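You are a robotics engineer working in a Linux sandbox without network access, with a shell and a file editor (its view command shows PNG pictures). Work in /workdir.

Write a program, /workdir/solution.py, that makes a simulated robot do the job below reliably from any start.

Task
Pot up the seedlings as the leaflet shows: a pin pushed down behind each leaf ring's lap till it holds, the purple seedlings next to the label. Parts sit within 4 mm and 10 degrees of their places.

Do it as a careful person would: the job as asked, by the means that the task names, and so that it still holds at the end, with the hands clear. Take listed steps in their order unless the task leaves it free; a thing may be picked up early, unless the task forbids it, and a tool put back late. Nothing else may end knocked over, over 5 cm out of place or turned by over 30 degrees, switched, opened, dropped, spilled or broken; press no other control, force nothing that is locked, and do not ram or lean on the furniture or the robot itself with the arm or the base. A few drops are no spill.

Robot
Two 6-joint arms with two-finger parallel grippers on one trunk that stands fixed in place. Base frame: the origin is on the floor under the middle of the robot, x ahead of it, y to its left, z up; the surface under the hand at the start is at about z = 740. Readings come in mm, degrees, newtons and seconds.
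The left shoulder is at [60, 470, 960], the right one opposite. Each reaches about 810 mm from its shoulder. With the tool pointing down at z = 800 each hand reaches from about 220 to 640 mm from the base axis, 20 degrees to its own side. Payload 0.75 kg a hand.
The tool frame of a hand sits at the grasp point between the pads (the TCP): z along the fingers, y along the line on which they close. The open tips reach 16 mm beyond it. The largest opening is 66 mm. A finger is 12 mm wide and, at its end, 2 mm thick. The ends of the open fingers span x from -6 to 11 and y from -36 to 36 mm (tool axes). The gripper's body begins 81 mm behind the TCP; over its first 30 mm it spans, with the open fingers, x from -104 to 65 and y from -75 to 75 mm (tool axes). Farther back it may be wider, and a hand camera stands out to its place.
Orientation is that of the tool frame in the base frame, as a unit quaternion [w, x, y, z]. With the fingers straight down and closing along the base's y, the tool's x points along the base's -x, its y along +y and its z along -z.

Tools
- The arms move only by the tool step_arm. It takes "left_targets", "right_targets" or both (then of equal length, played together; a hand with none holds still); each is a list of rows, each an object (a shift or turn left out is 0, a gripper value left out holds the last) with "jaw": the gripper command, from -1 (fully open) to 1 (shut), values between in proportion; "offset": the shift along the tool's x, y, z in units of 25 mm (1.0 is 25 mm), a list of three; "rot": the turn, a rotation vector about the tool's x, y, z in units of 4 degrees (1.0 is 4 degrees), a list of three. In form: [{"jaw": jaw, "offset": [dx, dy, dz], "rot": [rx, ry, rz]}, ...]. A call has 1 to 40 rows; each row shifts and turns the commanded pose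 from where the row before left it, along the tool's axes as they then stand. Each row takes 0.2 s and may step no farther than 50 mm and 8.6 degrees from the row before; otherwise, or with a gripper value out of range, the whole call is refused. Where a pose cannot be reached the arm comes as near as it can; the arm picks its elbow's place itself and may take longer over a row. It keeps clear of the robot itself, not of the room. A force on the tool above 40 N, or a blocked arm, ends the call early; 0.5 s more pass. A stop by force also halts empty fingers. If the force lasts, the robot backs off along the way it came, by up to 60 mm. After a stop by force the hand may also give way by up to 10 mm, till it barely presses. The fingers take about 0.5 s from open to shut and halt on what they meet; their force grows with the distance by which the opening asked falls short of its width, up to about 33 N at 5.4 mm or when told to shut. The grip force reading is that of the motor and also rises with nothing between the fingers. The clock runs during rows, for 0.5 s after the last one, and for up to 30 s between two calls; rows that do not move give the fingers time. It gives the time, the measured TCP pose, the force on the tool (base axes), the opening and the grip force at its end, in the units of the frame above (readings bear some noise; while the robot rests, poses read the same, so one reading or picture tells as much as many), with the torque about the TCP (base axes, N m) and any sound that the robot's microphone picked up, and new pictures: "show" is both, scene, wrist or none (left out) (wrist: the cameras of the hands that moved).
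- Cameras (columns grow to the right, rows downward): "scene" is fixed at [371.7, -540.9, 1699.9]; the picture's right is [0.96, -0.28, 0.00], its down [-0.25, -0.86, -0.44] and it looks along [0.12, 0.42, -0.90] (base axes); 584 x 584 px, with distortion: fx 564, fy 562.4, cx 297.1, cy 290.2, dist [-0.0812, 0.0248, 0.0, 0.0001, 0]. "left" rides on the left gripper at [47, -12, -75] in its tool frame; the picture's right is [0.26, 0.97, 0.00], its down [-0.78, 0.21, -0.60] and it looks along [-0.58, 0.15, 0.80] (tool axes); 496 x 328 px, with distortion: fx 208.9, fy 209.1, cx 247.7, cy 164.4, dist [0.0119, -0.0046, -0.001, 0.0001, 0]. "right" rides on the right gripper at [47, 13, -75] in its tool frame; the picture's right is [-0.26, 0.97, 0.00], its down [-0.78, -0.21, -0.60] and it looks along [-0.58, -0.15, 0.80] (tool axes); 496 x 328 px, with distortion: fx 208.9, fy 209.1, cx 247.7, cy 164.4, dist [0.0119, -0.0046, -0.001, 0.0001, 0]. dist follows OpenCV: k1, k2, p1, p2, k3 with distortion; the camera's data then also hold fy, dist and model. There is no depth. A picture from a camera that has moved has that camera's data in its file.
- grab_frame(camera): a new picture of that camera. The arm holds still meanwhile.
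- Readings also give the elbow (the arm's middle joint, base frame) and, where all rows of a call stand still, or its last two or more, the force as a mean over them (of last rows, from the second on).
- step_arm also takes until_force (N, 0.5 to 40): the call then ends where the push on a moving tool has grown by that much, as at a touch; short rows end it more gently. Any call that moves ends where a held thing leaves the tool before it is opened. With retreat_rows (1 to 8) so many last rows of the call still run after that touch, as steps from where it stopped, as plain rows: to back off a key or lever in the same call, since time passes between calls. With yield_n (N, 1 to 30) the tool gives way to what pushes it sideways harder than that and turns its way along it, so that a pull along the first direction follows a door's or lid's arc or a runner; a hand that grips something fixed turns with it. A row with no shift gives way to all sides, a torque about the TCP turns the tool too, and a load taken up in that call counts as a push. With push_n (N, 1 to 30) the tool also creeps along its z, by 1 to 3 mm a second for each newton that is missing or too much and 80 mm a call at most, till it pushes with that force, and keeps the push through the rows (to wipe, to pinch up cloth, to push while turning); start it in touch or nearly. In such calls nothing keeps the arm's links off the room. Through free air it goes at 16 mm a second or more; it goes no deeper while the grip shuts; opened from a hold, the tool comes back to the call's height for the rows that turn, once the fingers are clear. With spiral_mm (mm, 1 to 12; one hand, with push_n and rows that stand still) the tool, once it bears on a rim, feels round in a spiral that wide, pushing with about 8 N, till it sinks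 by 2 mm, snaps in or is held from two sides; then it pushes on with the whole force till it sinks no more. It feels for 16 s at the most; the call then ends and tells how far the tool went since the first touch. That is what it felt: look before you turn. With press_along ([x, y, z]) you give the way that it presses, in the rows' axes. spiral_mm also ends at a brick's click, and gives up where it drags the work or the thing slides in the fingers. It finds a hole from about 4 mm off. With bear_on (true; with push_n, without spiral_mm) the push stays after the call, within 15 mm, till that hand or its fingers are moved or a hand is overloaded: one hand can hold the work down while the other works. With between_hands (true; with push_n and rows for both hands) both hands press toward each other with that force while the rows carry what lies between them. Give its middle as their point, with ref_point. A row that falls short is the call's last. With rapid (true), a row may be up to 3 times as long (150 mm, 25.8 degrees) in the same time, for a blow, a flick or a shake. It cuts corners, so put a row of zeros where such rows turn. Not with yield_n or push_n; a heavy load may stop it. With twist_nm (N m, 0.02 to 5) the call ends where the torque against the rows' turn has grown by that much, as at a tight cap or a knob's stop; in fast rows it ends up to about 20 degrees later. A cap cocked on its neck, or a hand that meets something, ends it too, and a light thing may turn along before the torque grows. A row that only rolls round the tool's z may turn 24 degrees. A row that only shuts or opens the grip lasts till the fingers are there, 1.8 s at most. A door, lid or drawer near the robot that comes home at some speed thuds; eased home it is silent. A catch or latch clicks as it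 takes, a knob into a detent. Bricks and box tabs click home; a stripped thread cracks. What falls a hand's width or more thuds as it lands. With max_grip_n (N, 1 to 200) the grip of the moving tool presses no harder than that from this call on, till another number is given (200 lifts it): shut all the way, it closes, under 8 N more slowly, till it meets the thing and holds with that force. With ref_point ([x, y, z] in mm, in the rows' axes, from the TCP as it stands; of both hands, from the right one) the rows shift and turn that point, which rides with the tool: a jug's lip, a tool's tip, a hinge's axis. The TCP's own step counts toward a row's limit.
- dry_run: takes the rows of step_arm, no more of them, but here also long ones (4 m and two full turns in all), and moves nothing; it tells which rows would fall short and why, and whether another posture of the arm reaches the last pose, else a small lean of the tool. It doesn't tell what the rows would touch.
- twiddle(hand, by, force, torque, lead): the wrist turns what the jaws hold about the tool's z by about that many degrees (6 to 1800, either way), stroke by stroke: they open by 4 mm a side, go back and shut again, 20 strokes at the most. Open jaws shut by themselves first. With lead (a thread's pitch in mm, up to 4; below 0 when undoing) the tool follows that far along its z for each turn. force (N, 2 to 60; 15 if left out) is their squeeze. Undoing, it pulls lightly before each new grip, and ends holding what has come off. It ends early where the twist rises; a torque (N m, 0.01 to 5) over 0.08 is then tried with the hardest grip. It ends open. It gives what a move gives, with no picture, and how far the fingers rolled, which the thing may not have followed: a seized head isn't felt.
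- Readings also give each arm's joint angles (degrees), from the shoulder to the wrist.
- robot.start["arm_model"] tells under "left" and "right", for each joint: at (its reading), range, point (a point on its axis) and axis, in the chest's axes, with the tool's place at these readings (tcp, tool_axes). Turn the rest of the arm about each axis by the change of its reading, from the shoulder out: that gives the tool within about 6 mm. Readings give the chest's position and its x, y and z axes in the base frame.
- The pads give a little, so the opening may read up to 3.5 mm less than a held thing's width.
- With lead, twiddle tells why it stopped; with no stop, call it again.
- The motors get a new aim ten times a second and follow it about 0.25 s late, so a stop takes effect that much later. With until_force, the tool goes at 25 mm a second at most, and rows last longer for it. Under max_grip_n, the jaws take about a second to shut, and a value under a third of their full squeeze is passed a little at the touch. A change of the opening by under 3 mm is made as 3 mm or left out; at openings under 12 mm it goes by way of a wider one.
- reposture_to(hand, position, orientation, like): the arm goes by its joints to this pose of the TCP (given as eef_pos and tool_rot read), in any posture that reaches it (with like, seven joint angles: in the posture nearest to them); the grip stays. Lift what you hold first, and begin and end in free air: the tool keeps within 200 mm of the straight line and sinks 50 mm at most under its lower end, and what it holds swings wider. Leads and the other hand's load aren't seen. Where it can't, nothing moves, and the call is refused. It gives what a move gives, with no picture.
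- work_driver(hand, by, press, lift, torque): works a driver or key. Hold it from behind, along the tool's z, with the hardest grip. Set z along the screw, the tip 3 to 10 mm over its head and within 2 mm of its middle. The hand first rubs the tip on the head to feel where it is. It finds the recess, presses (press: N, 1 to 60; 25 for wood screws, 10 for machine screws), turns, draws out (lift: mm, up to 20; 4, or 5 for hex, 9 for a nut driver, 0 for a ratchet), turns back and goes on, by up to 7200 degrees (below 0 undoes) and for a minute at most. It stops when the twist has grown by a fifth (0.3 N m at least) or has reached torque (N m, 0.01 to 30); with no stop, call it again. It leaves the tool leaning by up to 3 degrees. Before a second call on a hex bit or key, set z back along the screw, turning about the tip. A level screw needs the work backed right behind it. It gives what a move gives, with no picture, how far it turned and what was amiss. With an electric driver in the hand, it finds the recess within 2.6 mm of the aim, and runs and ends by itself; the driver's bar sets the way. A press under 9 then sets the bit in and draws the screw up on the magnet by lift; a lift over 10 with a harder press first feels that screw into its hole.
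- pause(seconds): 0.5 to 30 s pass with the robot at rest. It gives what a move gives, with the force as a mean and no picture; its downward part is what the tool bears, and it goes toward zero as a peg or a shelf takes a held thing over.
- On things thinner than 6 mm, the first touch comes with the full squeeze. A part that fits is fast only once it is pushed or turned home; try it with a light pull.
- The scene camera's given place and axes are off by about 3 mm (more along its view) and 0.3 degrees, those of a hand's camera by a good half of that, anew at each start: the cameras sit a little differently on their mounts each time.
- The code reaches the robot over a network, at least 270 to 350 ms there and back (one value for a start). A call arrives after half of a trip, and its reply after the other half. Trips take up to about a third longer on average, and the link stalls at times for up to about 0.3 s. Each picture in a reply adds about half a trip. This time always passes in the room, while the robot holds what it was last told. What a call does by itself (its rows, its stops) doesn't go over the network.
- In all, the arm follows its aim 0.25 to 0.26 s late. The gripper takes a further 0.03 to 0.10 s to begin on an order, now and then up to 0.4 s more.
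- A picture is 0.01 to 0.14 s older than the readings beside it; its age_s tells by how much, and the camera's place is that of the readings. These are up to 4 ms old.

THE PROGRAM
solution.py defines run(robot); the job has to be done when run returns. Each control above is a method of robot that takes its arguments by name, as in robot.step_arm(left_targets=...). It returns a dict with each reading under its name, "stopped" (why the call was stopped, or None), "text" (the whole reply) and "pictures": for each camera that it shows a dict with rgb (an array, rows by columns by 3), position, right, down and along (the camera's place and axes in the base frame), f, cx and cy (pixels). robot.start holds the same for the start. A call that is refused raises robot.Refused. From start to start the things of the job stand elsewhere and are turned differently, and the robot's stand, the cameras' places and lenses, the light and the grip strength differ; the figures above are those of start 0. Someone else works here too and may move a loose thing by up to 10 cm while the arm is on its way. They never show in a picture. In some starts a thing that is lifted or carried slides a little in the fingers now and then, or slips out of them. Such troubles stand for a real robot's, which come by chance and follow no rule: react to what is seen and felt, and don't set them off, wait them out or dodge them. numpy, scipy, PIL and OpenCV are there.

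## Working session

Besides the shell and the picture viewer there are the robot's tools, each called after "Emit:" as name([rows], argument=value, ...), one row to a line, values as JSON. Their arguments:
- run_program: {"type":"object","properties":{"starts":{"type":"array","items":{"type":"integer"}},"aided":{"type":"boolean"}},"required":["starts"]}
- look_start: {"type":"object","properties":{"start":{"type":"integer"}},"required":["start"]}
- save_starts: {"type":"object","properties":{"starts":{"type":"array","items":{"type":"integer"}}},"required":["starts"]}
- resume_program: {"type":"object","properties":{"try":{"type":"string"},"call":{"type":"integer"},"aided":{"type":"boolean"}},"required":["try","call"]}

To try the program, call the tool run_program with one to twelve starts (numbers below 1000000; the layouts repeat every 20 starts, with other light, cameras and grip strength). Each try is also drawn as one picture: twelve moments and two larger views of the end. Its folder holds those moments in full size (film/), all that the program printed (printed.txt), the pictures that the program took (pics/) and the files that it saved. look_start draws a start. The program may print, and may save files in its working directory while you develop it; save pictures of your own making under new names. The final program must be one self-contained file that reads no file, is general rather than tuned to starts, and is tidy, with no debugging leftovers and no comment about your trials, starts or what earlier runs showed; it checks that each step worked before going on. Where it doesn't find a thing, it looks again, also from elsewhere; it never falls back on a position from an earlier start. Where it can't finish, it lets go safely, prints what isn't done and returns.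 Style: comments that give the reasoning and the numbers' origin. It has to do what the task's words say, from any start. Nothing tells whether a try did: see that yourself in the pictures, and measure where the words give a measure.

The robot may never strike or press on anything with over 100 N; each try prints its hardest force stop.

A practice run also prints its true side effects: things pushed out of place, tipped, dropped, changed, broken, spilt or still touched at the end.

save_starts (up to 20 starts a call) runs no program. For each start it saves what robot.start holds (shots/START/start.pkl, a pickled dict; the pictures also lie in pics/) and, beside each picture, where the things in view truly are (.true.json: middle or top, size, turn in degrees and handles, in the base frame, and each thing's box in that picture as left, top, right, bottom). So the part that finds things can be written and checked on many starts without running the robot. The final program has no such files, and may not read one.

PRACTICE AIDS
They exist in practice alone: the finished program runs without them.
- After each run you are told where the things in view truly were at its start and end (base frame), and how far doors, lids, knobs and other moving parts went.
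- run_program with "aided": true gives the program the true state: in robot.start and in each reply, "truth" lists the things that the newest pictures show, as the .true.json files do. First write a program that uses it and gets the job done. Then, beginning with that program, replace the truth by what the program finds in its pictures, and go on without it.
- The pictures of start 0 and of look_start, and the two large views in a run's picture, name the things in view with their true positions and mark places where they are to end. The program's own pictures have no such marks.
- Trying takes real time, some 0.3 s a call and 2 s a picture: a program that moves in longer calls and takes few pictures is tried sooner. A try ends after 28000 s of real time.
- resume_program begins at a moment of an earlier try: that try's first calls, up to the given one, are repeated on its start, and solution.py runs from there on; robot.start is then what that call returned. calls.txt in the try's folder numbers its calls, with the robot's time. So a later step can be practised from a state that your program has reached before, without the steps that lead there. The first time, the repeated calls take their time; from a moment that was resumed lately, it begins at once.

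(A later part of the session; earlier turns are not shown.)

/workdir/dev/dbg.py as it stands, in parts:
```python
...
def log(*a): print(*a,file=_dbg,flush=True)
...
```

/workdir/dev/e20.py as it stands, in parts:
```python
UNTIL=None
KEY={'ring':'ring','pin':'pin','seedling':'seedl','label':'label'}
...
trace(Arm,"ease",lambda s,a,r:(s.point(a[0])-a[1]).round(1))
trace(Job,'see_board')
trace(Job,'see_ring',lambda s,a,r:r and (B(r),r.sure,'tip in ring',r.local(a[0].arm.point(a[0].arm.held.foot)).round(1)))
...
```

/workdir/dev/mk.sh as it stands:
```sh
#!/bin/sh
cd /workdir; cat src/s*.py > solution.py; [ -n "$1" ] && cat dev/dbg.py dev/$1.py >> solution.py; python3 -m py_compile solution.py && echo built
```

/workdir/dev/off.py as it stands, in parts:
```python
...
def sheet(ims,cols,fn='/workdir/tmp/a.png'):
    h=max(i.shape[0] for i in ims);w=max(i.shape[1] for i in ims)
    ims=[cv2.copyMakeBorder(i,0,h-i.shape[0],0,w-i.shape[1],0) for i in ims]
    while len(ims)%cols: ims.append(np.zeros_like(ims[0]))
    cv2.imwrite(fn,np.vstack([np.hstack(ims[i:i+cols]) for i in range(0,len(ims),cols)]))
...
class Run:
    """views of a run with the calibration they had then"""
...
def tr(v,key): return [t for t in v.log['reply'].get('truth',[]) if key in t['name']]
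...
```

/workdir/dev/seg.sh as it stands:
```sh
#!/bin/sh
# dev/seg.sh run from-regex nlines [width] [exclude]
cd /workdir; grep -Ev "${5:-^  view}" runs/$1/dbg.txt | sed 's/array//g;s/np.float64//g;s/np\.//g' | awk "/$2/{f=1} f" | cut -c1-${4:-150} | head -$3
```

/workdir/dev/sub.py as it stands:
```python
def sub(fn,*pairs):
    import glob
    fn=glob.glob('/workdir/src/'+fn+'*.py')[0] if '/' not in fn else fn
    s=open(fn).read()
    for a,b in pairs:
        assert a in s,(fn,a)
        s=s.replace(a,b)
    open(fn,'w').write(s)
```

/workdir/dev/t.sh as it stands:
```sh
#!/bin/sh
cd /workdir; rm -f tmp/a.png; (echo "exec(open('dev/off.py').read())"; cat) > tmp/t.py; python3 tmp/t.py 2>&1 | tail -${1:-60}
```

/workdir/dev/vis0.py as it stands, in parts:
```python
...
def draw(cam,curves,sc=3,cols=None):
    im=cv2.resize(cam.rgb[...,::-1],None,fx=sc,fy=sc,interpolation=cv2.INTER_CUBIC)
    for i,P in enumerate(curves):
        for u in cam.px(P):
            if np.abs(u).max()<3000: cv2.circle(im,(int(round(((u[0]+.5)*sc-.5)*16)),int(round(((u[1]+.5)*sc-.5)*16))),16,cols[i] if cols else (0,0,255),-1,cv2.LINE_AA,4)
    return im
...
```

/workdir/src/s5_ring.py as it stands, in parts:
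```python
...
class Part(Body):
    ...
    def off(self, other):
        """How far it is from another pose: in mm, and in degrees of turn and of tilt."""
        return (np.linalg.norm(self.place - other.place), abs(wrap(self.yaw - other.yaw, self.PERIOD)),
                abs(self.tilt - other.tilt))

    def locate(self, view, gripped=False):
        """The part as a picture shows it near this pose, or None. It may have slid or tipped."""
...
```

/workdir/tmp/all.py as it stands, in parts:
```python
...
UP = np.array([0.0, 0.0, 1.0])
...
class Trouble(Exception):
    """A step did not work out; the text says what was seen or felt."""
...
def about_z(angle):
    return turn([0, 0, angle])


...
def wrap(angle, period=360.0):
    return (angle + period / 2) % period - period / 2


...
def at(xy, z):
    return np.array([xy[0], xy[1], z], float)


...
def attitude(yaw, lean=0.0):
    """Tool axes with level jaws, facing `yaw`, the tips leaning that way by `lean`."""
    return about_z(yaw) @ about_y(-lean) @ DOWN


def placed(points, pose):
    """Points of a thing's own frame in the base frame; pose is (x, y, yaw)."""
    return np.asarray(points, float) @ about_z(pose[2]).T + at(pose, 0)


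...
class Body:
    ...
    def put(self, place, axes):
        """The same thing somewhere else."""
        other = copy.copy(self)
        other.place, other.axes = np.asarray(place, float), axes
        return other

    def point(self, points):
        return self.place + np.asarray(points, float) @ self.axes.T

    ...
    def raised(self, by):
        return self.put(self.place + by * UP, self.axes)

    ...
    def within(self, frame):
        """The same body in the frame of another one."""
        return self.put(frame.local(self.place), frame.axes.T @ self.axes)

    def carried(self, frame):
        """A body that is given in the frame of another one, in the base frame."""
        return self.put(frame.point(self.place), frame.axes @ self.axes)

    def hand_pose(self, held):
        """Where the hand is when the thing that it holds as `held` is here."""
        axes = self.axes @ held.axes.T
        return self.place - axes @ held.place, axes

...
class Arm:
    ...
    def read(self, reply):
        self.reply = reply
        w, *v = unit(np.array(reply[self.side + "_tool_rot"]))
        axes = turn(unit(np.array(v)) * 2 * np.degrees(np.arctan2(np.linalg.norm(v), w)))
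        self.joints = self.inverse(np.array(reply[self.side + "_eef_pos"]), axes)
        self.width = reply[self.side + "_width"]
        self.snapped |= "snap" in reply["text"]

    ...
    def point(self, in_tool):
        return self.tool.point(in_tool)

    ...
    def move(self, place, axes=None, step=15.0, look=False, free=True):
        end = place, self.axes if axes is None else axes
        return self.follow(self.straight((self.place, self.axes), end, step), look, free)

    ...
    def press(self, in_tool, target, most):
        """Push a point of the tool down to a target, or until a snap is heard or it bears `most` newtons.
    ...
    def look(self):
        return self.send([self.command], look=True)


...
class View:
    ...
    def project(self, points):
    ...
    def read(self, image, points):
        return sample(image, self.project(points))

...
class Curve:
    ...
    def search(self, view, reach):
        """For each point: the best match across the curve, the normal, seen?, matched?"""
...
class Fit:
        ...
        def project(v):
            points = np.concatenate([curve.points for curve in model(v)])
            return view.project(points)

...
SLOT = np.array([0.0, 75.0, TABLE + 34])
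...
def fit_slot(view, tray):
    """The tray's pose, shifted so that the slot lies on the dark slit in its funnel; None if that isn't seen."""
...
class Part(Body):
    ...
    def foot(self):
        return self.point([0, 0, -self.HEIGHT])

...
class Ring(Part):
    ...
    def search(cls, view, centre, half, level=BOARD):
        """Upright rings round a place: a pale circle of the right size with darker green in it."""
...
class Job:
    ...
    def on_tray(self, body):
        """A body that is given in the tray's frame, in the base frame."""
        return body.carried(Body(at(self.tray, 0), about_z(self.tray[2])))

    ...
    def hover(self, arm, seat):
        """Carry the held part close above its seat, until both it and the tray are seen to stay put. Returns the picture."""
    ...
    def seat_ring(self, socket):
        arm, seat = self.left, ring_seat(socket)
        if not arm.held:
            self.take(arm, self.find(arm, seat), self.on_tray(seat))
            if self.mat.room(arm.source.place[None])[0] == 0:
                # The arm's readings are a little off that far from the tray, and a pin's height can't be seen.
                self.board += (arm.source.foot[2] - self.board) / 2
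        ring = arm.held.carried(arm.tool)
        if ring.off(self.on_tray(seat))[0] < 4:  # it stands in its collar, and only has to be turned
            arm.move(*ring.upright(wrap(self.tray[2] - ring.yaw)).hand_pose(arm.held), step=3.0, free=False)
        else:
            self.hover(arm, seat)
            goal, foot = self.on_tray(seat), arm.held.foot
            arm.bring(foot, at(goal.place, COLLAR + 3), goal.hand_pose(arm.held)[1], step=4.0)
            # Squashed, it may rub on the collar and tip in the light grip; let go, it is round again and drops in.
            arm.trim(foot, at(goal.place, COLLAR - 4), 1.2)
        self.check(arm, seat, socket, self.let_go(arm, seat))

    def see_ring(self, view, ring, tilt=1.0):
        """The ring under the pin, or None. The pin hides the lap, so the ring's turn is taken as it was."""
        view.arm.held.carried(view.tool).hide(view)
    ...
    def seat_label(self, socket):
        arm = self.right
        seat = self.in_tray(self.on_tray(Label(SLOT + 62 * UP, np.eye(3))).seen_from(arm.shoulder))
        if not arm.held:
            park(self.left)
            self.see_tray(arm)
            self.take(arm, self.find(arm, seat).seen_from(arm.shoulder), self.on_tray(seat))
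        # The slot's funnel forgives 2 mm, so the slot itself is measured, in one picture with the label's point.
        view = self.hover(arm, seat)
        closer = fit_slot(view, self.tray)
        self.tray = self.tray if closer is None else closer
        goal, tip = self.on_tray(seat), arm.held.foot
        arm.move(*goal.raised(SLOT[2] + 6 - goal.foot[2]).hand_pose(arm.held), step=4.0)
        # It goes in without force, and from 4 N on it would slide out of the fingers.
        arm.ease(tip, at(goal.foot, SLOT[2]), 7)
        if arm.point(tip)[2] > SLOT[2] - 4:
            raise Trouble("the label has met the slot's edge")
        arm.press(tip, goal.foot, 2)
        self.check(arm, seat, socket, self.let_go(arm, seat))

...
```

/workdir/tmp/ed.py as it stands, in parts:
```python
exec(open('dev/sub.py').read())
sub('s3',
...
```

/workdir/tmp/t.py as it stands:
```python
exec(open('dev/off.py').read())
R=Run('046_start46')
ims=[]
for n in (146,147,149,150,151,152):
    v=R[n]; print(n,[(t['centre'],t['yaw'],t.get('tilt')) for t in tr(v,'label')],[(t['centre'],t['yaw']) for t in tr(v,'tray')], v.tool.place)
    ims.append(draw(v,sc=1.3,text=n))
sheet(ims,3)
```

View /workdir/tmp/a.png

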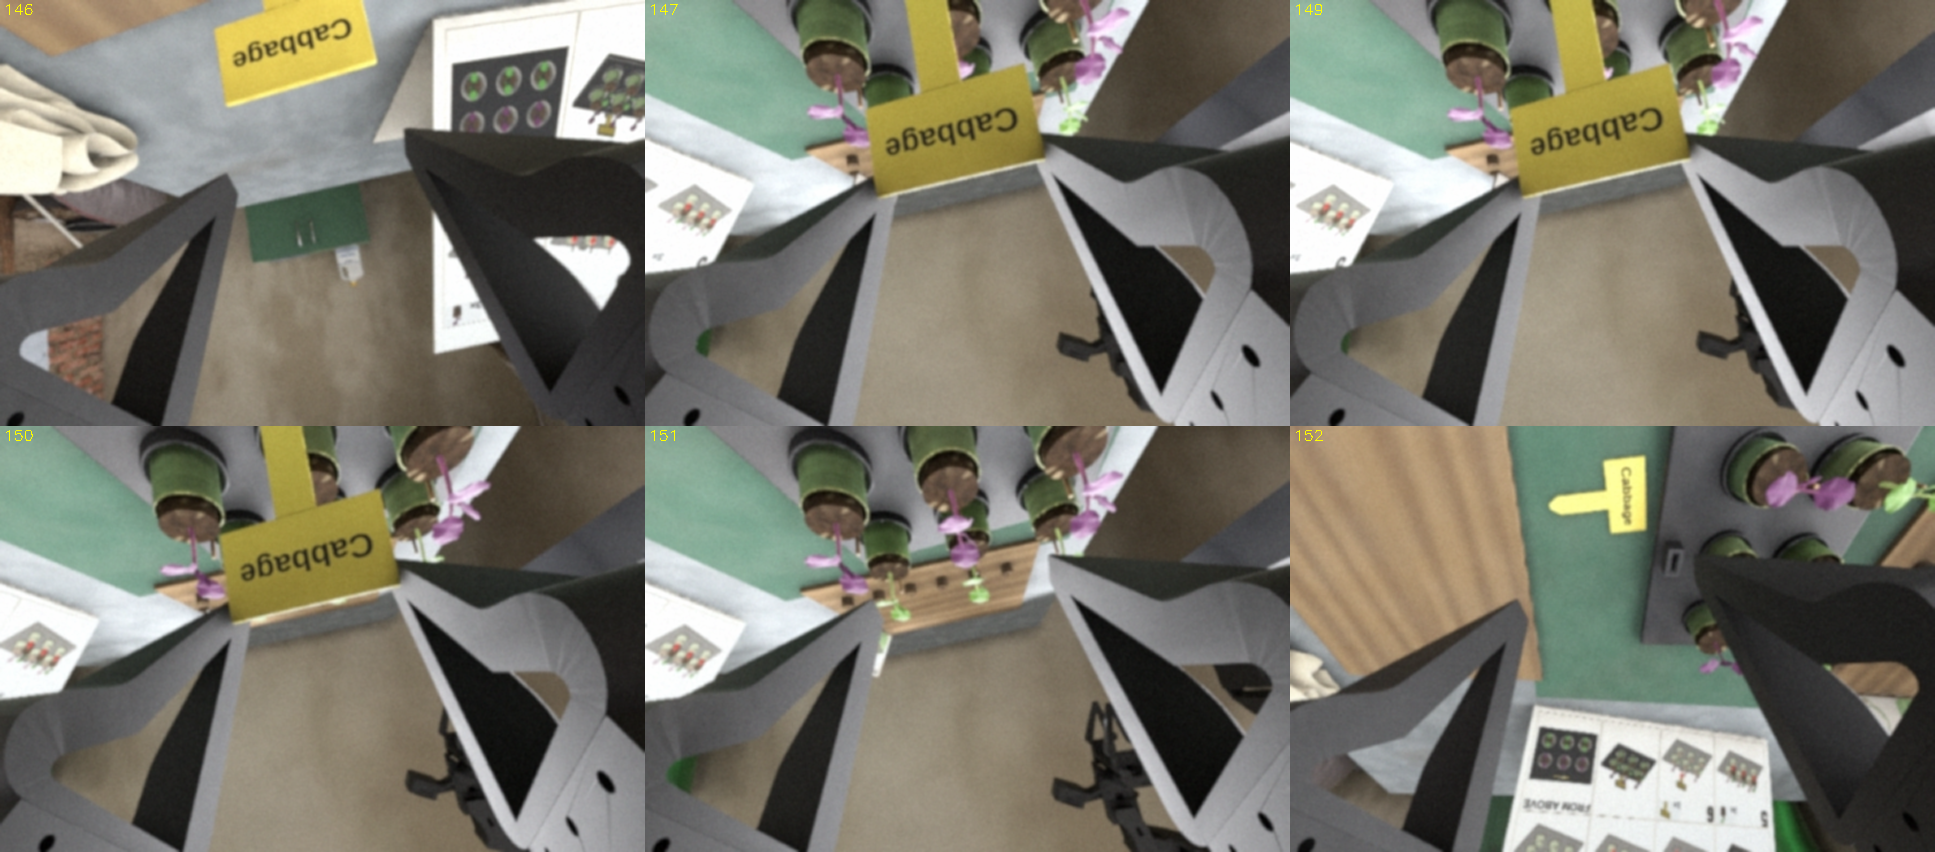

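```bash
cd /workdir && for d in runs/04[0-6]_start*; do [ -f $d/dbg.txt ] || continue; awk '/^## label/{f=1} f' $d/dbg.txt | sed 's/array//g' | awk -v d=$(basename $d) '/^take/{match($0,/lean [0-9]+/);l=substr($0,RSTART,RLENGTH)} /^carry/{c=substr($0,8,24)} /bear z/{z=z" "$3} /^ease/{z=z" |"} /^press/{p=$0} END{if(l)print d,l,c,z,p}'; done; sed -n 60,110p src/s4_tray.py; grep -n "class Part" -A62 src/s*.py | cut -d- -f3- | head -90
```

```text
040_start19 lean 2 ([ 5.1, -0.2, -2.1]), ([  783.2 782.1 780.5 779.8 774.9 769.0 763.7 | 760.5 757.5 755.4 755.4 press (False, ([-0. ,  0.3,  1.4]))
040_start20 lean 18 ([ 5.1,  0.1, -2. ]), ([  774.1 770.0 767.8 763.2 | 760.6 758.2 753.6 press (False, ([-0.2, -0.7, -0.4]))
040_start21 lean 6 ([ 3.7, -0.2, -4.8]), ([  781.3 779.2 773.8 770.3 768.3 767.9 763.7 | 760.7 756.0 755.5 754.2 press (False, ([0.5, 0.8, 0.2]))
040_start22 lean 4 ([ 2.9,  0.5, -6.4]), ([  781.0 774.8 772.2 770.0 767.9 764.7 | 759.8 756.2 755.7 754.2 press (False, ([-0.2,  0.2,  0.2]))
040_start23 lean 0 ([ 4.8,  0.2, -2.1]), ([  780.0 775.1 770.2 765.7 | 760.9 758.1 755.5 755.5 press (False, ([0.6, 0.3, 1.5]))
040_start24 lean 2 ([ 4.1,  0.5, -2.4]), ([  779.6 773.9 769.6 765.0 | 762.8 759.9 754.7 754.4 press (False, ([-0.2,  0.5,  0.4]))
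040_start33 lean 12 ([ 4.9, -0.1, -1.5]), ([  778.9 770.2 767.9 765.6 | 759.7 755.4 755.1 754.7 press (False, ([-0.5,  1.4,  0.7]))
040_start36 lean 34 ([ 6.3, -0.2,  2.1]), ([  780.1 777.7 775.1 768.4 764.8 | 760.2 757.9 754.3 press (False, ([-0.9,  0.1,  0.3]))
041_start25 lean 28 ([ 2.7, -0.2, -2.3]), ([  774.1 769.8 766.2 | 762.0 758.0 754.5 753.7 press (False, ([-1. ,  1.3, -0.3]))
041_start26 lean 44 ([ 3.5,  0.1, -2.1]), ([  773.9 773.3 773.2 773.2 765.4 | 758.3 753.3 press (False, ([-1. , -0.6, -0.7]))
045_start28 lean 12 ([ 4. , -0.3, -2.1]), ([  776.4 774.8 770.7 769.5 767.3 765.8 | 763.6 754.6 754.5 753.6 press (False, ([-0.4,  2.4, -0.4]))
045_start29 lean 14 ([ 4.7, -0.1, -1.3]), ([  784.2 779.9 779.6 777.0 773.8 771.6 770.0 767.5 765.6 | 762.0 757.4 754.5 754.1 press (False, ([0.5, 1.7, 0.1]))
045_start30 lean 0 ([ 4.8, -0. , -2.6]), ([  779.4 777.4 776.5 776.5 773.3 772.3 769.9 766.0 | 762.8 760.1 756.3 755.5 755.0 753.9 press (False, ([ 0.2,  0.7, -0.1]))
045_start32 lean 22 ([ 4.9, -0.1, -2.1]), ([  779.4 772.1 765.1 | 762.0 754.9 754.4 749.5 press (False, ([-1.5, -0.7, -4.5]))
045_start34 lean 26 ([ 4.4, -0. , -2.8]), ([  778.8 769.7 769.1 764.5 | 758.0 754.5 754.3 press (False, ([0.2, 0.1, 0.3]))
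045_start35 lean 4 ([ 3.9,  0.1, -3.2]), ([  772.6 769.5 767.1 763.3 | 760.0 755.2 755.3 755.0 press (False, ([-0.2,  0.6,  1. ]))
045_start37 lean 4 ([ 5.1,  0.1, -2.9]), ([  775.8 775.3 767.2 763.2 | 760.6 755.0 753.9 press (False, ([-1.1, -0.1, -0.1]))
045_start38 lean 2 ([ 5.4,  0. , -3.4]), ([  775.7 774.5 770.7 766.5 | 764.6 759.2 756.0 press (False, ([ 0.5, -0.2,  2. ]))
045_start39 lean 2 ([ 4.4, -0.3, -3.7]), ([  780.2 779.1 773.6 770.5 766.7 | 765.5 759.7 755.0 press (False, ([-0.7, -1. ,  1. ]))
046_start40 lean 18 ([ 3.8, -0.1, -1.2]), ([  779.6 776.9 773.7 770.9 770.4 768.1 763.5 | 761.7 758.9 755.6 press (False, ([-0.8,  0.1,  1.6]))
046_start43 lean 0 ([ 3.8,  0. , -2.6]), ([  773.9 772.4 771.8 769.8 768.5 767.1 765.1 | 764.4 760.1 755.0 754.1 press (False, ([0. , 0.6, 0.1]))
046_start46 lean 44 ([ 7. ,  0.8, -0.8]), ([  778.5 772.7 772.8 772.2 771.7 770.8 769.6 766.6 | 765.9 764.0 press (False, ([ 0.8,  0.7, 10. ]))
046_start49 lean 10 ([ 3.2, -0.1, -4.7]), ([  780.6 777.9 774.9 772.7 771.4 769.4 768.6 766.1 | 763.2 757.7 755.7 755.5 755.3 press (False, ([0.3, 1.3, 1.3]))
046_start51 lean 0 ([ 4.4,  0.1, -2.6]), ([  775.6 775.2 774.6 776.0 778.0 774.8 770.8 768.4 763.3 | 758.0 756.2 755.4 755.1 press (False, ([-0.3,  0.7,  1.1]))
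046_start52 lean 19 ([ 3.4,  0.1, -1. ]), ([  778.9 774.0 771.4 766.8 | 761.9 757.3 756.8 754.3 press (False, ([-1.4, -0.3,  0.3]))
046_start53 lean 12 ([ 3.2,  0. , -4.7]), ([  772.6 770.2 765.0 | 760.1 755.0 754.8 752.5 press (False, ([-0.8,  0.4, -1.5]))
046_start56 lean 35 ([ 2.2, -0.2, -1.4]), ([  769.2 768.7 764.9 | 762.4 757.7 press (False, ([-0.8, -1.6,  3.7]))
    plain = not rough and (inner_seen < 10 or outline > 0.8 and outline_seen > 30)
    good = outline > 0.5 and outline_seen > 15 and (inner > 0.5 or plain)
    return fit if good and fit.scatter[:2].max() < 1.5 else None


def search_tray(view, yaw=None):
    """Look all over a picture for a grey rectangle of the tray's size with green round it.

    `yaw` is the turn that it had before; without it, the arm is taken as not calibrated yet.
    """
    green, fits, rough = np.clip(view.greenness - view.grey(view.greenness), -30, 30), [], yaw is None
    for lift in (0, -25, 25) if rough else (0,):  # a camera that is tilted sees it too large or small
        for pose in rectangles(view, -np.abs(green), np.maximum(green, 0), TRAY_HALF, (470, 40), PLATE + lift):
            yaws = (pose[2], pose[2] - 180) if rough else (yaw + wrap(pose[2] - yaw, 180),)
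            fits += [fit_tray(view, np.r_[pose[:2], one], rough, lift) for one in yaws]
    return max(filter(None, fits), key=lambda fit: fit.hit.sum(), default=None)


def fit_slot(view, tray):
    """The tray's pose, shifted so that the slot lies on the dark slit in its funnel; None if that isn't seen."""
    def slit(shift):
        outline = corners(np.r_[placed(SLOT, tray)[:2] + shift, tray[2]], np.array([7.3, 1.4])) + (SLOT[2] - 2) * UP
        return [Curve(line(a, b, count), view.light, "rise", 8) for a, b, count in zip(outline, np.roll(outline, -1, 0), (10, 3) * 2)]

    guess = max(itertools.product(np.arange(-3, 3.1, 0.5), repeat=2), key=lambda shift: strength(view, slit(shift), 6))
    fit = Fit(view, slit, guess, [1, 1], (1.5, 1.5))
    return tray + np.r_[fit.values, 0] if fit.share > 0.6 and fit.hit.sum() > 12 else None


def search_board(view, centre):
    """The pins' board, from its edge along the pins and the two corners there, or None."""
    def outline(values):
        _, near, along, far = plate_edges(view, corners(values, BOARD_HALF), BOARD)
        return [Curve(edge, view.warmth, "fall", 6) for edge in (along, near, far[:14])]  # a card stands on the rest

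    fits = [Fit(view, outline, [x, y, wrap(yaw, 90)], [25, 25, 5], (24, 14, 8, 4, 3))
            for x, y, yaw in rectangles(view, view.wood(), -view.wood(), BOARD_HALF, centre, BOARD)]
    fits = [fit for fit in fits if all(share > 0.6 and seen > 12 for share, seen in map(fit.share_of, (0, 1)))]
    return max(fits, key=lambda fit: fit.hit.sum(), default=None)


def calibrate(arm, sightings):
    """Fit the joints' offsets to (view, fit) pairs of the resting tray. Returns its pose and each view's misfit."""
    measured = []  # the hand's pose in the tray's frame
    for view, fit in sightings:
        x, y, yaw, lift, tilt_x, tilt_y = fit.values
        axes = turn([tilt_x, tilt_y, 0]) @ about_z(yaw)
        measured.append((view.joints, axes.T @ (fit.tool.place - [x, y, PLATE + lift]), axes.T @ fit.tool.axes))
    first = sightings[-1][1].values[:3]

    def misses(v):
src/s5_ring.py:12:class Part(Body):
    colour, sure, MOST_LEAN = None, True, 30

    @property
    def foot(self):
        return self.point([0, 0, -self.HEIGHT])

    def hide(self, view):
        for hull in self.hulls():
            view.hide(hull, 3)

    def is_like(self, other):
        return (self.NAME, self.colour) == (other.NAME, other.colour)

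    def off(self, other):
        """How far it is from another pose: in mm, and in degrees of turn and of tilt."""
        return (np.linalg.norm(self.place - other.place), abs(wrap(self.yaw - other.yaw, self.PERIOD)),
                abs(self.tilt - other.tilt))

    def locate(self, view, gripped=False):
        """The part as a picture shows it near this pose, or None. It may have slid or tipped."""
        part = self.fit_held(view) if gripped else self.fit(view)
        if part:
            return part
        # Starts 8 mm and 15 degrees apart are close enough for the fit to catch.
        starts = itertools.product((0, -8, 8), (0,) if gripped else (0, -8, 8), (0, -8, 8), (0, -15, 15))
        found = (self.put(self.place + view.tool.axes @ shift, turn(tip * view.tool.axes[:, 1]) @ self.axes)
                 .fit(view, gripped=gripped, loose=True) for *shift, tip in starts)
        found = (part for part in found if part and (not gripped or part.lies_in(view.tool)))
        return max(found, key=lambda part: part.match.hit.sum(), default=None)

    def lies_in(self, hand):
        """Whether it is where the pads can hold it: midway between them, along them, and short of their ends."""
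        held = self.within(hand)
        return abs(held.place[1]) < 4 and abs(held.axes[1, 2]) < 0.15 and held.place[2] < TIP[2]

    def squashed(self, points, view, share):
        """Points of the part in the base frame, when the fingers squash it by that share of its width."""
        across = view.tool.axes[:, 1]
        return self.point(points) - share * np.outer(points @ self.axes.T @ across, across)

    @classmethod
    def distinct(cls, found):
        """Drop what was found twice or not at all."""
        parts = []
        for part in filter(None, found):
            if all(apart(part.place, other.place) > 20 for other in parts):
                parts.append(part)
        return parts


class Ring(Part):
    """Its frame lies in the middle of its rim, the lap toward -y."""

    NAME, HEIGHT, RADIUS, PERIOD = "ring", 34.0, 19.0, 360
    IN_HAND = np.array([3.5, 0.0, 0.0])  # the tips reach 15 mm down its wall, and stay above the collar
    FACINGS = (125, 110, 90, 70, 55)  # the fingers beside the lap, which the camera then sees
    OPENING, GRIP, CARRY = 58.0, (34.8, 4), 842.0  # that is about 1.5 N; squashed by 6 mm, the leaf stays bent
    LOOK, HOVERS = 45.0, (38.0, 16.0)
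    POCKET = np.array([0.0, -21.0, 0.0])  # middle of the gap behind the lap, 2 mm from its edges
    WALL = 18.25  # radius of the leaf itself
    RIM = circle((0, 0, 0), WALL, 60)  # its pale cut edge
    LAP = np.array([(18.7 + 5.25 * np.cos(np.radians(90 * a / 24)) ** 2) * heading(a - 90)
```

```bash
cd /workdir && dev/t.sh 60 <<'E'
import re,os
for d in sorted(glob.glob('/workdir/runs/04[0-6]_start*')):
    if not os.path.exists(d+'/log.pkl'): continue
    t=open(d+'/dbg.txt').read()
    if '## label' not in t: continue
    t=t[t.index('## label'):]
    lean=re.search(r'lean (\d+)',t)
    if not lean: continue
    n=int(re.findall(r'view (\d+) _follow/carry',t)[-1])
    t2=t[t.index('view %d '%n):]
    tray=np.array(eval(re.search(r'track_tray \(.*?array\((\[.*?\])',t2).group(1)))
    R=Run(os.path.basename(d));v=R[n]
    s=fit_slot(v,tray)
    L=tr(v,'label')[0];T=tr(v,'tray')[0]
    tp=np.array([*T['centre'][:2],T['yaw']])
    rel=about_z(tp[2]).T@(np.array(L['centre'])-placed(SLOT,tp))
    print(os.path.basename(d),lean.group(1),n,'slot',None if s is None else (s-tray)[:2],'px',v.project(placed(SLOT,tray)[None])[0].round(),'true rel',rel[:2].round(1),'tilt',L['tilt'],'yaw',wrap(L['yaw']-T['yaw'],180))
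E
```

```text
041_start25 28 158 slot None px [229.  -6.] true rel [-0.7 -3. ] tilt 0 yaw 0.0
041_start26 44 163 slot None px [215. -32.] true rel [-0.2 -1.9] tilt 2 yaw 1.0
045_start28 12 146 slot [-0.34 -0.67] px [242.  55.] true rel [0.3 0. ] tilt 1 yaw 0.0
045_start29 14 141 slot [-0.88 -0.67] px [239.  43.] true rel [-3.7  1.1] tilt 0 yaw 0.0
045_start30 0 162 slot [-0.38 -0.17] px [246.  81.] true rel [ 1.3 -0. ] tilt 1 yaw 0.0
045_start32 22 194 slot [-0.4  -0.47] px [235.  17.] true rel [-2. -1.] tilt 1 yaw 0.0
045_start34 26 145 slot [ 0.47 -1.94] px [228.  14.] true rel [ 1.3 -3. ] tilt 0 yaw 0.0
045_start35 4 146 slot [-0.76 -0.15] px [246.  67.] true rel [-2.4 -1.9] tilt 0 yaw 0.0
045_start37 4 147 slot [-0.45 -0.16] px [244.  67.] true rel [-0.5 -2.9] tilt 0 yaw 0.0
045_start38 2 131 slot [0.08 0.02] px [247.  70.] true rel [-3.7  0.1] tilt 0 yaw 1.0
045_start39 2 141 slot [-0.5  -0.17] px [245.  71.] true rel [-2.7 -1.9] tilt 0 yaw 0.0
046_start40 18 144 slot [-0.59 -0.33] px [240.  45.] true rel [-1.3  1.1] tilt 1 yaw 0.0
046_start43 0 148 slot [-0.67 -0.53] px [242.  82.] true rel [2. 1.] tilt 1 yaw 0.0
046_start46 44 150 slot None px [208. -57.] true rel [-0.8  0.2] tilt 2 yaw 2.0
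046_start49 10 134 slot [-0.5  -0.44] px [239.  60.] true rel [ 0.6 -1. ] tilt 0 yaw 0.0
046_start51 0 138 slot [-0.26 -0.17] px [248.  77.] true rel [-2.7 -1.9] tilt 0 yaw 1.0
046_start52 19 143 slot [-0.42 -0.7 ] px [239.  21.] true rel [-4. -3.] tilt 1 yaw -1.0
046_start53 12 157 slot [-0.67 -0.44] px [245.  50.] true rel [-4.   1.3] tilt 0 yaw 0.0
046_start56 35 154 slot None px [220. -18.] true rel [ 0.2 -4. ] tilt 1 yaw -1.0
```

```bash
cd /workdir && cp -r src tmp/src_ctx10a && grep -n "IN_HAND" src/*.py && grep -n "class Body" -A62 src/s1_base.py && cat dev/dbg.py | head -80 && grep -n "1366.4" runs/046_start46/calls.txt; grep CHECKP runs/041_start26/dbg.txt runs/046_start56/dbg.txt
```

```text
src/s5_ring.py:4:#   IN_HAND  where that origin is to lie in the tool frame
src/s5_ring.py:67:    IN_HAND = np.array([3.5, 0.0, 0.0])  # the tips reach 15 mm down its wall, and stay above the collar
src/s6_pin.py:5:    IN_HAND = np.array([4.0, 0.0, 7.0])  # the pads hold its last 9 mm; 18 stay above the ring
src/s7_plant.py:10:    IN_HAND = np.array([3.5, 0.0, 7.5])  # the tips reach 9 mm down the plug
src/s7_plant.py:21:            self.IN_HAND = self.IN_HAND + 4 * UP
src/s7_plant.py:89:    IN_HAND = np.array([3.5, 0.0, -2.0])
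src/s8_job.py:27:        held = part.put(part.IN_HAND, attitude(facing, lean).T)
113:class Body:
114-    """Where a thing is: the origin and axes of its own frame, in the base frame."""
115-
116-    def __init__(self, place, axes):
117-        self.place, self.axes = np.asarray(place, float), axes
118-
119-    def put(self, place, axes):
120-        """The same thing somewhere else."""
121-        other = copy.copy(self)
122-        other.place, other.axes = np.asarray(place, float), axes
123-        return other
124-
125-    def point(self, points):
126-        return self.place + np.asarray(points, float) @ self.axes.T
127-
128-    def local(self, points):
129-        return (np.asarray(points, float) - self.place) @ self.axes
130-
131-    def moved(self, values):
132-        """Shifted by three values and turned about its origin by three more."""
133-        return self.put(self.place + values[:3], turn([values[3], values[4], 0]) @ about_z(values[5]) @ self.axes)
134-
135-    def raised(self, by):
136-        return self.put(self.place + by * UP, self.axes)
137-
138-    def upright(self, twist=0.0):
139-        return self.put(self.place, about_z(self.yaw + twist))
140-
141-    def within(self, frame):
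142-        """The same body in the frame of another one."""
143-        return self.put(frame.local(self.place), frame.axes.T @ self.axes)
144-
145-    def carried(self, frame):
146-        """A body that is given in the frame of another one, in the base frame."""
147-        return self.put(frame.point(self.place), frame.axes @ self.axes)
148-
149-    def hand_pose(self, held):
150-        """Where the hand is when the thing that it holds as `held` is here."""
151-        axes = self.axes @ held.axes.T
152-        return self.place - axes @ held.place, axes
153-
154-    @property
155-    def yaw(self):
156-        return bearing(self.axes[:, 0])
157-
158-    @property
159-    def tilt(self):
160-        return tilt_of(self.axes[:, 2])
161-
162-
np.set_printoptions(precision=2,suppress=True,linewidth=200)
_dbg=open('dbg.txt','w')
def log(*a): print(*a,file=_dbg,flush=True)
def things(r,key): return [t for t in r['truth'] if key in t['name']]
def say(a,tag=''):
    log(tag,'t=%.1f'%a.reply['time'],a.side[0],a.place,'F',a.force,'w',a.width,'g',a.reply[a.side+'_grip_force'],'cmd-q',a.command-a.joints,a.reply['stopped'])
import pickle
LOG=[]
_vi=View.__init__
def _view_init(self,arm):
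    _vi(self,arm);self.n=len(LOG)
    import inspect
    tag='/'.join(f.function for f in inspect.stack()[2:8] if f.function not in('send','follow','travel','move','look','run','<listcomp>','<module>','wrapper'))
    LOG.append(dict(side=arm.side,tag=tag,reply=arm.reply,error=arm.error.copy(),mount=arm.mount.copy()));log('  view',self.n,tag,'t=%.0f'%arm.reply['time'])
View.__init__=_view_init
def trace(cls,name,show=lambda self,a,r:r):
    f=getattr(cls,name)
    def wrapper(self,*a,**k):
        try: r=f(self,*a,**k)
        except Trouble as e: log(name,'TROUBLE',e);raise
        log(name,show(self,a,r));return r
    setattr(cls,name,wrapper)
_rd=Arm.read
def _read(self,reply):
    _rd(self,reply);self.force=np.array(reply[self.side+'_force'],float)
    if reply.get('stopped'): log(' STOP',self.side,reply['stopped'][:90],self.place,self.width,reply[self.side+'_grip_force'])
    for w in ('click','thud','crack','snap'):
        if w in reply.get('text',''):
            i=reply['text'].index(w);log(' SOUND',reply['text'][max(0,i-60):i+60].replace('\n',' '))
Arm.read=_read
def _pack(o):
    if isinstance(o,(Job,Arm,Mat,Body)): return ('OBJ',type(o).__name__,{k:_pack(v) for k,v in vars(o).items() if k not in('robot','match','reply','view')})
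    if isinstance(o,dict): return {k:_pack(v) for k,v in o.items()}
    if isinstance(o,list): return [_pack(v) for v in o]
    return o
def _unpack(o):
    if isinstance(o,tuple) and len(o)==3 and isinstance(o[0],str) and o[0]=='OBJ':
        x=object.__new__(globals()[o[1]]);vars(x).update({k:_unpack(v) for k,v in o[2].items()});return x
    if isinstance(o,dict): return {k:_unpack(v) for k,v in o.items()}
    if isinstance(o,list): return [_unpack(v) for v in o]
    return o
def checkpoint(j,name,robot):
    t=max(j.left.reply['time'],j.right.reply['time'])
    pickle.dump((_pack(j),t,vars(robot).get('first',robot.start)),open(name+'.state','wb'));log('CHECKPOINT',name,'t=%.1f'%t)
def restore(robot):
    import glob
    best=None
    for f in sorted(glob.glob('/workdir/runs/*/*.state')):
        s=pickle.load(open(f,'rb'))
        if np.abs(s[0][2]['left'][2]['joints']-Arm.__dict__['inverse'](_unpack(s[0][2]['left']),*_pose(robot.start,'left'))).max()<0.6 and abs(s[1]-robot.start['time'])<8 and (best is None or abs(s[1]-robot.start['time'])<=abs(best[1]-robot.start['time'])): best=s;log('state',f)
    j=_unpack(best[0]);robot.first=best[2]
    for k,v in vars(Job(type('R',(),{'start':best[2]}))).items(): vars(j).setdefault(k,v)
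    for a in j.left,j.right:
        for k,v in vars(Arm(type('R',(),{'start':best[2]}),a.side)).items(): vars(a).setdefault(k,v)
        a.robot=robot;a.read(robot.start)
    return j
def _pose(reply,side):
    w,*v=unit(np.array(reply[side+'_tool_rot']));return np.array(reply[side+'_eef_pos']),turn(unit(np.array(v))*2*np.degrees(np.arctan2(np.linalg.norm(v),w)))
def dump(robot): pickle.dump(dict(start=vars(robot).get('first',robot.start),log=LOG),open('log.pkl','wb'))
def B(b): return None if b is None else (b.place.round(1),round(float(b.yaw),1),round(b.tilt,1))
def tru(arm,key,near):
    T=[t for t in arm.reply.get('truth',[]) if key in t['name']]
    if not T: return None
    t=min(T,key=lambda t:apart(t['centre'],near));return (t['centre'],t['yaw'],t['tilt']) if apart(t['centre'],near)<45 else None
_fo=Arm.follow
_mv=open('moves.txt','w')
def _follow(self,path,*a,**k):
    q0=self.joints.copy();r=_fo(self,path,*a,**k)
    print('t=%.0f'%self.reply['time'],self.side[0],'want',path[-1]-q0,'short',path[-1]-self.joints,'mid',self.leads.mean(0),file=_mv,flush=True);return r
Arm.follow=_follow
def logtrims():
    _tr=Arm.trim
    def _trim(self,in_tool,target,*a,**k):
        m0=target-self.point(in_tool);t0=self.reply['time'];_tr(self,in_tool,target,*a,**k);log(' trim',m0,'->',target-self.point(in_tool),'%.1fs'%(self.reply['time']-t0))
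    Arm.trim=_trim
529:529 1366.4 s step_arm
runs/041_start26/dbg.txt:CHECKPOINT tray t=143.8
runs/041_start26/dbg.txt:CHECKPOINT ring t=417.0
runs/041_start26/dbg.txt:CHECKPOINT ring t=611.5
runs/041_start26/dbg.txt:CHECKPOINT ring t=745.8
runs/041_start26/dbg.txt:CHECKPOINT ring t=891.7
runs/041_start26/dbg.txt:CHECKPOINT seedling t=1490.1
runs/041_start26/dbg.txt:CHECKPOINT label t=1570.7
runs/046_start56/dbg.txt:CHECKPOINT tray t=140.1
runs/046_start56/dbg.txt:CHECKPOINT ring t=477.6
runs/046_start56/dbg.txt:CHECKPOINT pin t=789.5
runs/046_start56/dbg.txt:CHECKPOINT seedling t=1381.5
runs/046_start56/dbg.txt:CHECKPOINT label t=1461.8
```

```bash
cd /workdir && sed -n 1,14p src/s5_ring.py && python3 - <<'E'
exec(open('dev/sub.py').read())
sub('s8',("""        held = part.put(part.IN_HAND, attitude(facing, lean).T)
""","""        axes = attitude(facing, lean).T
        held = part.put(part.IN_HAND - axes @ part.PIVOT, axes)
"""))
sub('s5',("""    colour, sure, MOST_LEAN = None, True, 30
""","""    colour, sure, MOST_LEAN, PIVOT = None, True, 30, np.zeros(3)
"""),("where that origin is to lie in the tool frame","where that origin, or else the point PIVOT, is to lie in the tool frame"))
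sub('s7',("""    IN_HAND = np.array([3.5, 0.0, -2.0])
""","""    # Held by the middle of its plate, its point stays in the picture even if the hand leans far.
    IN_HAND, PIVOT = np.array([2.5, 0.0, 9.0]), -14 * UP
"""))
sub('s9',("""        if arm.point(tip)[2] > SLOT[2] - 4:
            raise Trouble("the label has met the slot's edge")
        arm.press(tip, goal.foot, 2)
""","""        if arm.point(tip)[2] < SLOT[2] - 4:
            arm.press(tip, goal.foot, 2)
        # On the slot's edge it may have slid or swung in the fingers, and would fall over when let go.
        label = arm.held.carried(arm.tool)
        label = label.locate(arm.look()) or label
        arm.held, (shift, _, tilt) = label.within(arm.tool), label.off(goal)
        if shift > 7 or tilt > 8:
            raise Trouble("the label has met the slot's edge")
"""))
E
cat > dev/at.sh <<'E'
#!/bin/sh
# dev/at.sh run name -> call number of the checkpoint
cd /workdir; for r in $1; do t=$(grep "CHECKPOINT $2" runs/$r/dbg.txt | tail -1 | sed 's/.*t=//'); echo $r $(grep " $t s" runs/$r/calls.txt); done
E
chmod +x dev/at.sh; dev/at.sh "041_start26 041_start25 046_start56 046_start46 046_start43 046_start52 045_start34" seedling; dev/mk.sh e20
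```

```text
# ---------------------------------------------------------------------------
# The parts. Each kind knows its shape, how it looks and how it is to be held:
#   HEIGHT   of its frame's origin above its foot
#   IN_HAND  where that origin is to lie in the tool frame
#   FACINGS  directions in its own frame that the hand may face, the best first
#   OPENING  of the fingers that come down on it; GRIP: the opening and force that hold it
#   CARRY    height of the TCP at which it clears all that can be in its way
#   LOOK     how far above the grip the hand takes a last picture; HOVERS: the same above its seat
#   PERIOD   the turn after which it is the same again
# ---------------------------------------------------------------------------

class Part(Body):
    colour, sure, MOST_LEAN = None, True, 30

041_start26 535 1490.1 s step_arm
041_start25 542 1488.7 s step_arm
046_start56 512 1381.5 s step_arm
046_start46 529 1366.4 s step_arm
046_start43 511 1360.8 s step_arm
046_start52 494 1327.5 s step_arm
045_start34 494 1328.1 s step_arm
built
```

Emit:
resume_program(try="046_start46", call=529, aided=true)

```text
start 46: the program ran to its end; ended at 1497 s after 47 calls; force stops 0; side effects: none; picture: runs/047_start46/film.png
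truly, at the start (base frame, mm): black potting tray middle [520.0, 96.0, 757.0], turned -80.0 degrees; rolled leaf ring middle [431.0, 454.0, 765.0], turned -76.0 degrees; green plug seedling middle [449.0, -136.0, 789.0], turned -88.0 degrees; rolled leaf ring middle [431.0, 379.0, 765.0], turned -131.0 degrees; green plug seedling middle [567.0, -212.0, 789.0], turned -88.0 degrees; rolled leaf ring middle [516.0, 452.0, 765.0], turned -31.0 degrees; green plug seedling middle [435.0, -279.0, 789.0], turned -177.0 degrees; rolled leaf ring middle [514.0, 376.0, 765.0], turned -86.0 degrees; purple plug seedling middle [564.0, -132.0, 789.0], turned -88.0 degrees; rolled leaf ring middle [598.0, 454.0, 765.0], turned -111.0 degrees; purple plug seedling middle [452.0, -216.0, 789.0], turned -88.0 degrees; rolled leaf ring middle [597.0, 374.0, 765.0], turned -56.0 degrees; purple plug seedling middle [570.0, -292.0, 789.0], turned -88.0 degrees; yellow row label middle [657.0, -188.0, 789.0], turned -88.0 degrees; parts board middle [537.0, -213.0, 754.0], turned -88.0 degrees
truly, at the end (base frame, mm): black potting tray middle [478.0, 121.0, 757.0], turned -176.0 degrees; rolled leaf ring middle [550.0, 104.0, 771.0], turned -174.0 degrees; green plug seedling middle [476.0, 166.0, 795.0], turned -175.0 degrees; rolled leaf ring middle [546.0, 175.0, 771.0], turned -175.0 degrees; green plug seedling middle [406.0, 162.0, 795.0], turned -175.0 degrees; rolled leaf ring middle [479.0, 99.0, 771.0], turned -176.0 degrees; green plug seedling middle [546.0, 171.0, 795.0], turned -177.0 degrees; rolled leaf ring middle [411.0, 95.0, 771.0], turned -179.0 degrees; purple plug seedling middle [552.0, 102.0, 795.0], turned -177.0 degrees; rolled leaf ring middle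 [475.0, 169.0, 771.0], turned -176.0 degrees; purple plug seedling middle [411.0, 93.0, 795.0], turned -177.0 degrees; rolled leaf ring middle [405.0, 164.0, 771.0], turned -177.0 degrees; purple plug seedling middle [480.0, 97.0, 795.0], turned -176.0 degrees; yellow row label middle [485.0, 48.0, 795.0], turned 5.0 degrees; palm rib pin middle [478.0, 117.0, 786.0], turned -149.0 degrees; palm rib pin middle [544.0, 192.0, 786.0], turned -153.0 degrees
```

```bash
cd /workdir && dev/seg.sh 047_start46 'label 0' 50 140 'zzz'; dev/t.sh 20 <<'E'
R=Run('047_start46')
ims=[]
for n in range(2,9):
    v=R[n]; print(n,v.log['tag'],[(t['centre'],t['yaw'],t.get('tilt')) for t in tr(v,'label')])
    ims.append(draw(v,sc=1.2,text=n))
sheet(ims[:6],3)
E
```

```text
## label 0 t=1366
  view 0 _follow/look_at/see_tray/seat_label t=1380
track_tray (14.6, ([ 473.1,  127.6, -175.8]))
  view 1 _follow/look_at/find t=1385
find ('label', None, (([ 649.6, -182.6,  830. ]), 93.6, 0.5), 1)
  view 2 _follow/take/seat_label t=1389
 trim [1.03 0.91 0.13] -> [ 0.4  -0.99 -0.54] 1.7s
take ('label', 'at', (([ 652. , -181.5,  830.5]), -87.8, 0.0), 'true', ([657.0, -189.0, 789.0], -89.0, 1), 'lean 40', 'w', 55.5)
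  view 3 _follow/carry/hover t=1405
carry (([-6.1,  0.1,  1. ]), ([1.3, 0.5, 1. ]), 'sh 0.91', 'w', 55.5)
track_tray (None, ([ 473.1,  127.6, -175.8]))
  view 4 _follow/look_at/see_tray/hover t=1411
track_tray (0.5, ([ 473.2,  127.3, -175.7]))
  view 5 _follow/carry/hover t=1416
carry (([-6.1,  0.2,  0.9]), ([ 0.6,  0.1, -0.3]), 'sh 0.93', 'w', 55.5)
track_tray (2.5, ([ 474.6,  128.9, -175.9]))
  view 6 _follow/carry/hover t=1418
carry (([-5.4,  0.1, -0.7]), ([-0.8, -0.3,  0.3]), 'sh 0.86', 'w', 55.5)
track_tray (1.7, ([ 474. ,  130.3, -175.8]))
 trim [ -1.81  -1.1  -16.16] -> [ -0.64  -0.01 -18.76] 1.6s
  bear z 781.4 load 1.2 [-0.1 -0.5 13.1] lag -1.5 F 2.3 w 55.5
 trim [  0.11   0.5  -13.11] -> [  0.11   0.5  -13.11] 0.0s
  bear z 773.9 load 1.2 [-2.3 -1.8  5.6] lag -1.1 F 1.2 w 55.5
 trim [ 2.36  1.77 -5.6 ] -> [-1.69 -0.52 -7.21] 4.9s
  bear z 773.7 load 1.2 [-0.1  0.5  5.4] lag 0.3 F 4.6 w 55.5
 trim [ 0.14 -0.5  -5.39] -> [ 0.14 -0.5  -5.39] 0.0s
  bear z 773.6 load 1.2 [-0.2  1.1  5.3] lag 0.5 F 4.8 w 55.5
 trim [ 0.21 -1.14 -5.31] -> [ 0.58 -0.68 -5.51] 5.0s
  bear z 773.4 load 1.9 [-0.   1.2  5.1] lag 0.0 F 6.1 w 55.5
 trim [ 0.05 -1.18 -5.11] -> [ -1.42   0.96 -11.18] 4.8s
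  bear z 768.0 load 2.5 [-4.  -3.  -0.3] lag 0.6 F 3.0 w 55.5
 trim [4.01 2.98 0.33] -> [-0.22  0.44  3.1 ] 4.9s
  bear z 754.6 load 2.5 [ -1.9  -3.2 -13.7] lag 0.0 F 3.4 w 55.6
ease [ -1.6  -3.  -19.4]
  bear z 753.2 load 1.5 [-1.1 -1.3 -1.8] lag 0.5 F 6.9 w 55.5
press (False, ([-0.9, -1.1, -0.8]))
  view 7 seat_label/work t=1454
  view 8 _follow/let_go/seat_label t=1458
check ('label', 0, (([ -1.2,  77. , 835.6]), -179.2, 1.8), 'true', ([485.0, 48.0, 795.0], 5.0, 3), 'tray', [([478.0, 121.0, 757.0], -176.0)]
CHECKPOINT label t=1458.0
  view 9 _follow/look_at/see_tray/inspect t=1470
track_tray (17.2, ([ 477.7,  118.1, -177.6]))
  view 10 _follow/look_at/check t=1472
track_tray (1.2, ([ 478.3,  117.2, -177.7]))
check ('seedling', 0, (([ 69.7,  24.4, 796.3]), -1.6, 0.3), 'true', ([411.0, 93.0, 795.0], -177.0, 0), 'tray', [([478.0, 121.0, 757.0], -176
  view 11 _follow/look_at/check t=1475
track_tray (1.0, ([ 478.2,  118.1, -177.6]))
check ('seedling', 1, (([  0.1,  24.1, 796.2]), -0.6, 0.1), 'true', ([480.0, 97.0, 795.0], -176.0, 0), 'tray', [([478.0, 121.0, 757.0], -176
  view 12 _follow/look_at/check t=1479
track_tray (None, ([ 478.2,  118.1, -177.6]))
2 _follow/take/seat_label [([657.0, -188.0, 789.0], -88.0, 2)]
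3 _follow/carry/hover [([484.0, 47.0, 854.0], 3.0, 0)]
4 _follow/look_at/see_tray/hover [([414.0, 7.0, 896.0], -36.0, 30)]
5 _follow/carry/hover [([484.0, 45.0, 855.0], 5.0, 1)]
6 _follow/carry/hover [([483.0, 46.0, 830.0], 5.0, 1)]
7 seat_label/work [([485.0, 48.0, 795.0], 5.0, 3)]
8 _follow/let_go/seat_label [([485.0, 48.0, 795.0], 5.0, 3)]
```

View /workdir/tmp/a.png

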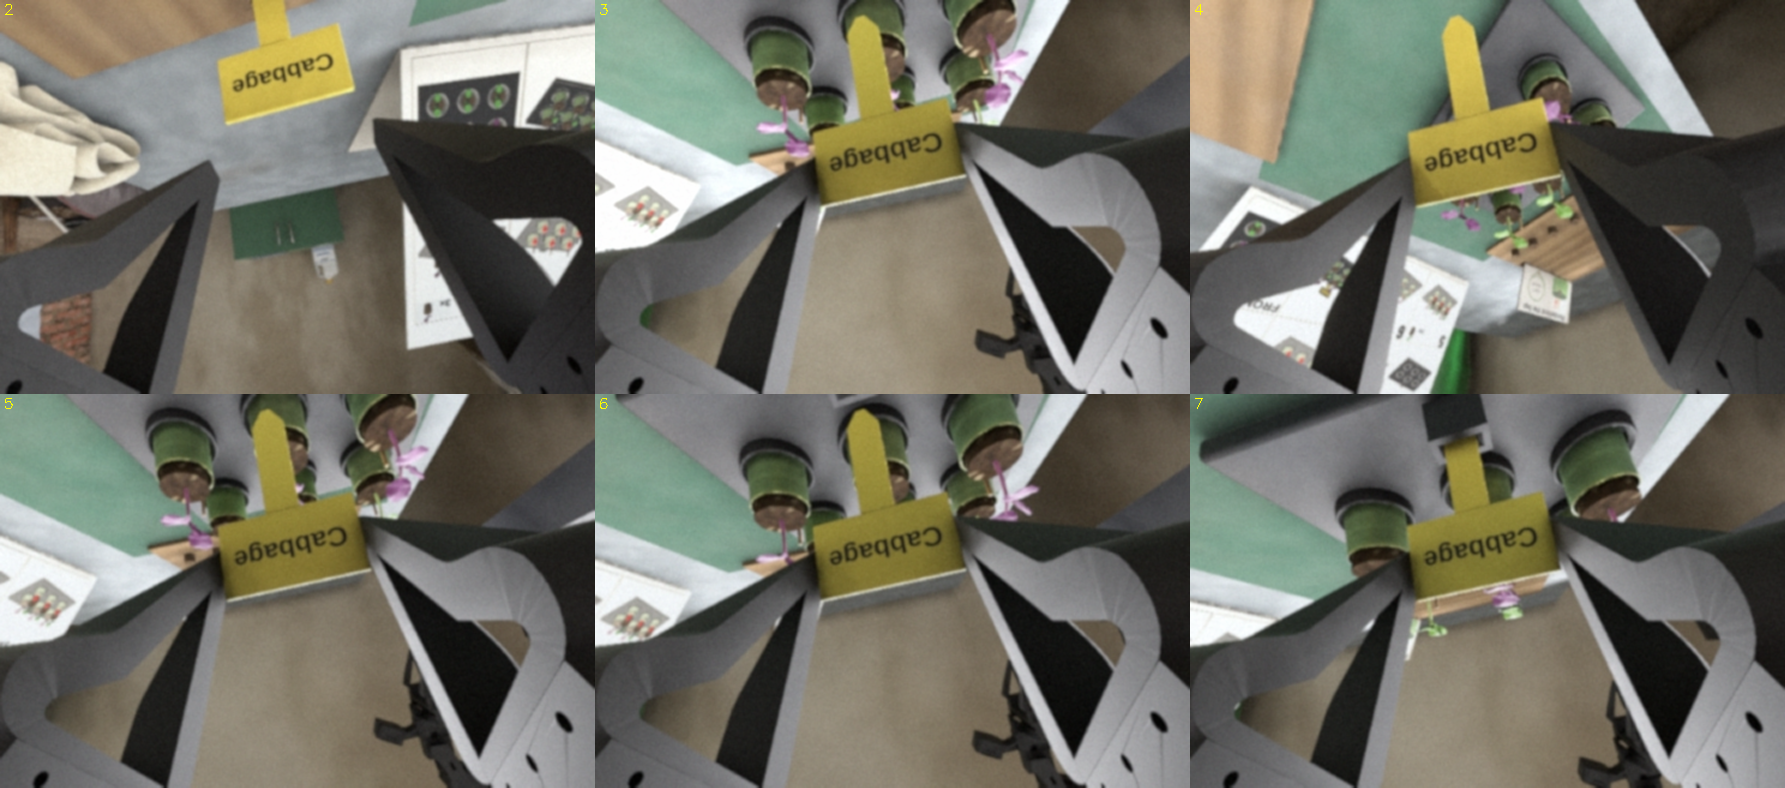

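```bash
cd /workdir && python3 - <<'E'
exec(open('dev/sub.py').read())
sub('s9',("""        # The slot's funnel forgives 2 mm, so the slot itself is measured, in one picture with the label's point.
        view = self.hover(arm, seat)
        closer = fit_slot(view, self.tray)
        self.tray = self.tray if closer is None else closer
        goal, tip = self.on_tray(seat), arm.held.foot
        arm.move(*goal.raised(SLOT[2] + 6 - goal.foot[2]).hand_pose(arm.held), step=4.0)
""","""        self.hover(arm, seat)
        # The slot's funnel forgives 2 mm, so the slot itself is measured, with the label's point drawn back beside it.
        mouth = seat.raised(SLOT[2] - seat.foot[2])
        place, axes = self.on_tray(mouth).hand_pose(arm.held)
        closer = fit_slot(arm.move(place + axes @ [4, -20, -20], axes, 8, look=True), self.tray)
        self.tray = self.tray if closer is None else closer
        goal, tip = self.on_tray(seat), arm.held.foot
        arm.move(*self.on_tray(mouth).raised(6).hand_pose(arm.held), step=4.0)
"""))
sub('s4',("np.arange(-3, 3.1, 0.5)","np.arange(-5, 5.1, 0.5)"))
E
sed -i "s/^trace(Job,'see_board')/trace(Job,'see_board')\n_fs=fit_slot\ndef fit_slot(v,t):\n    r=_fs(v,t);log('slot',t,None if r is None else r-t);return r/" dev/e20.py; sed -i "s/^UNTIL=None/UNTIL='label'/" dev/e20.py; dev/mk.sh e20
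```

```text
built
```

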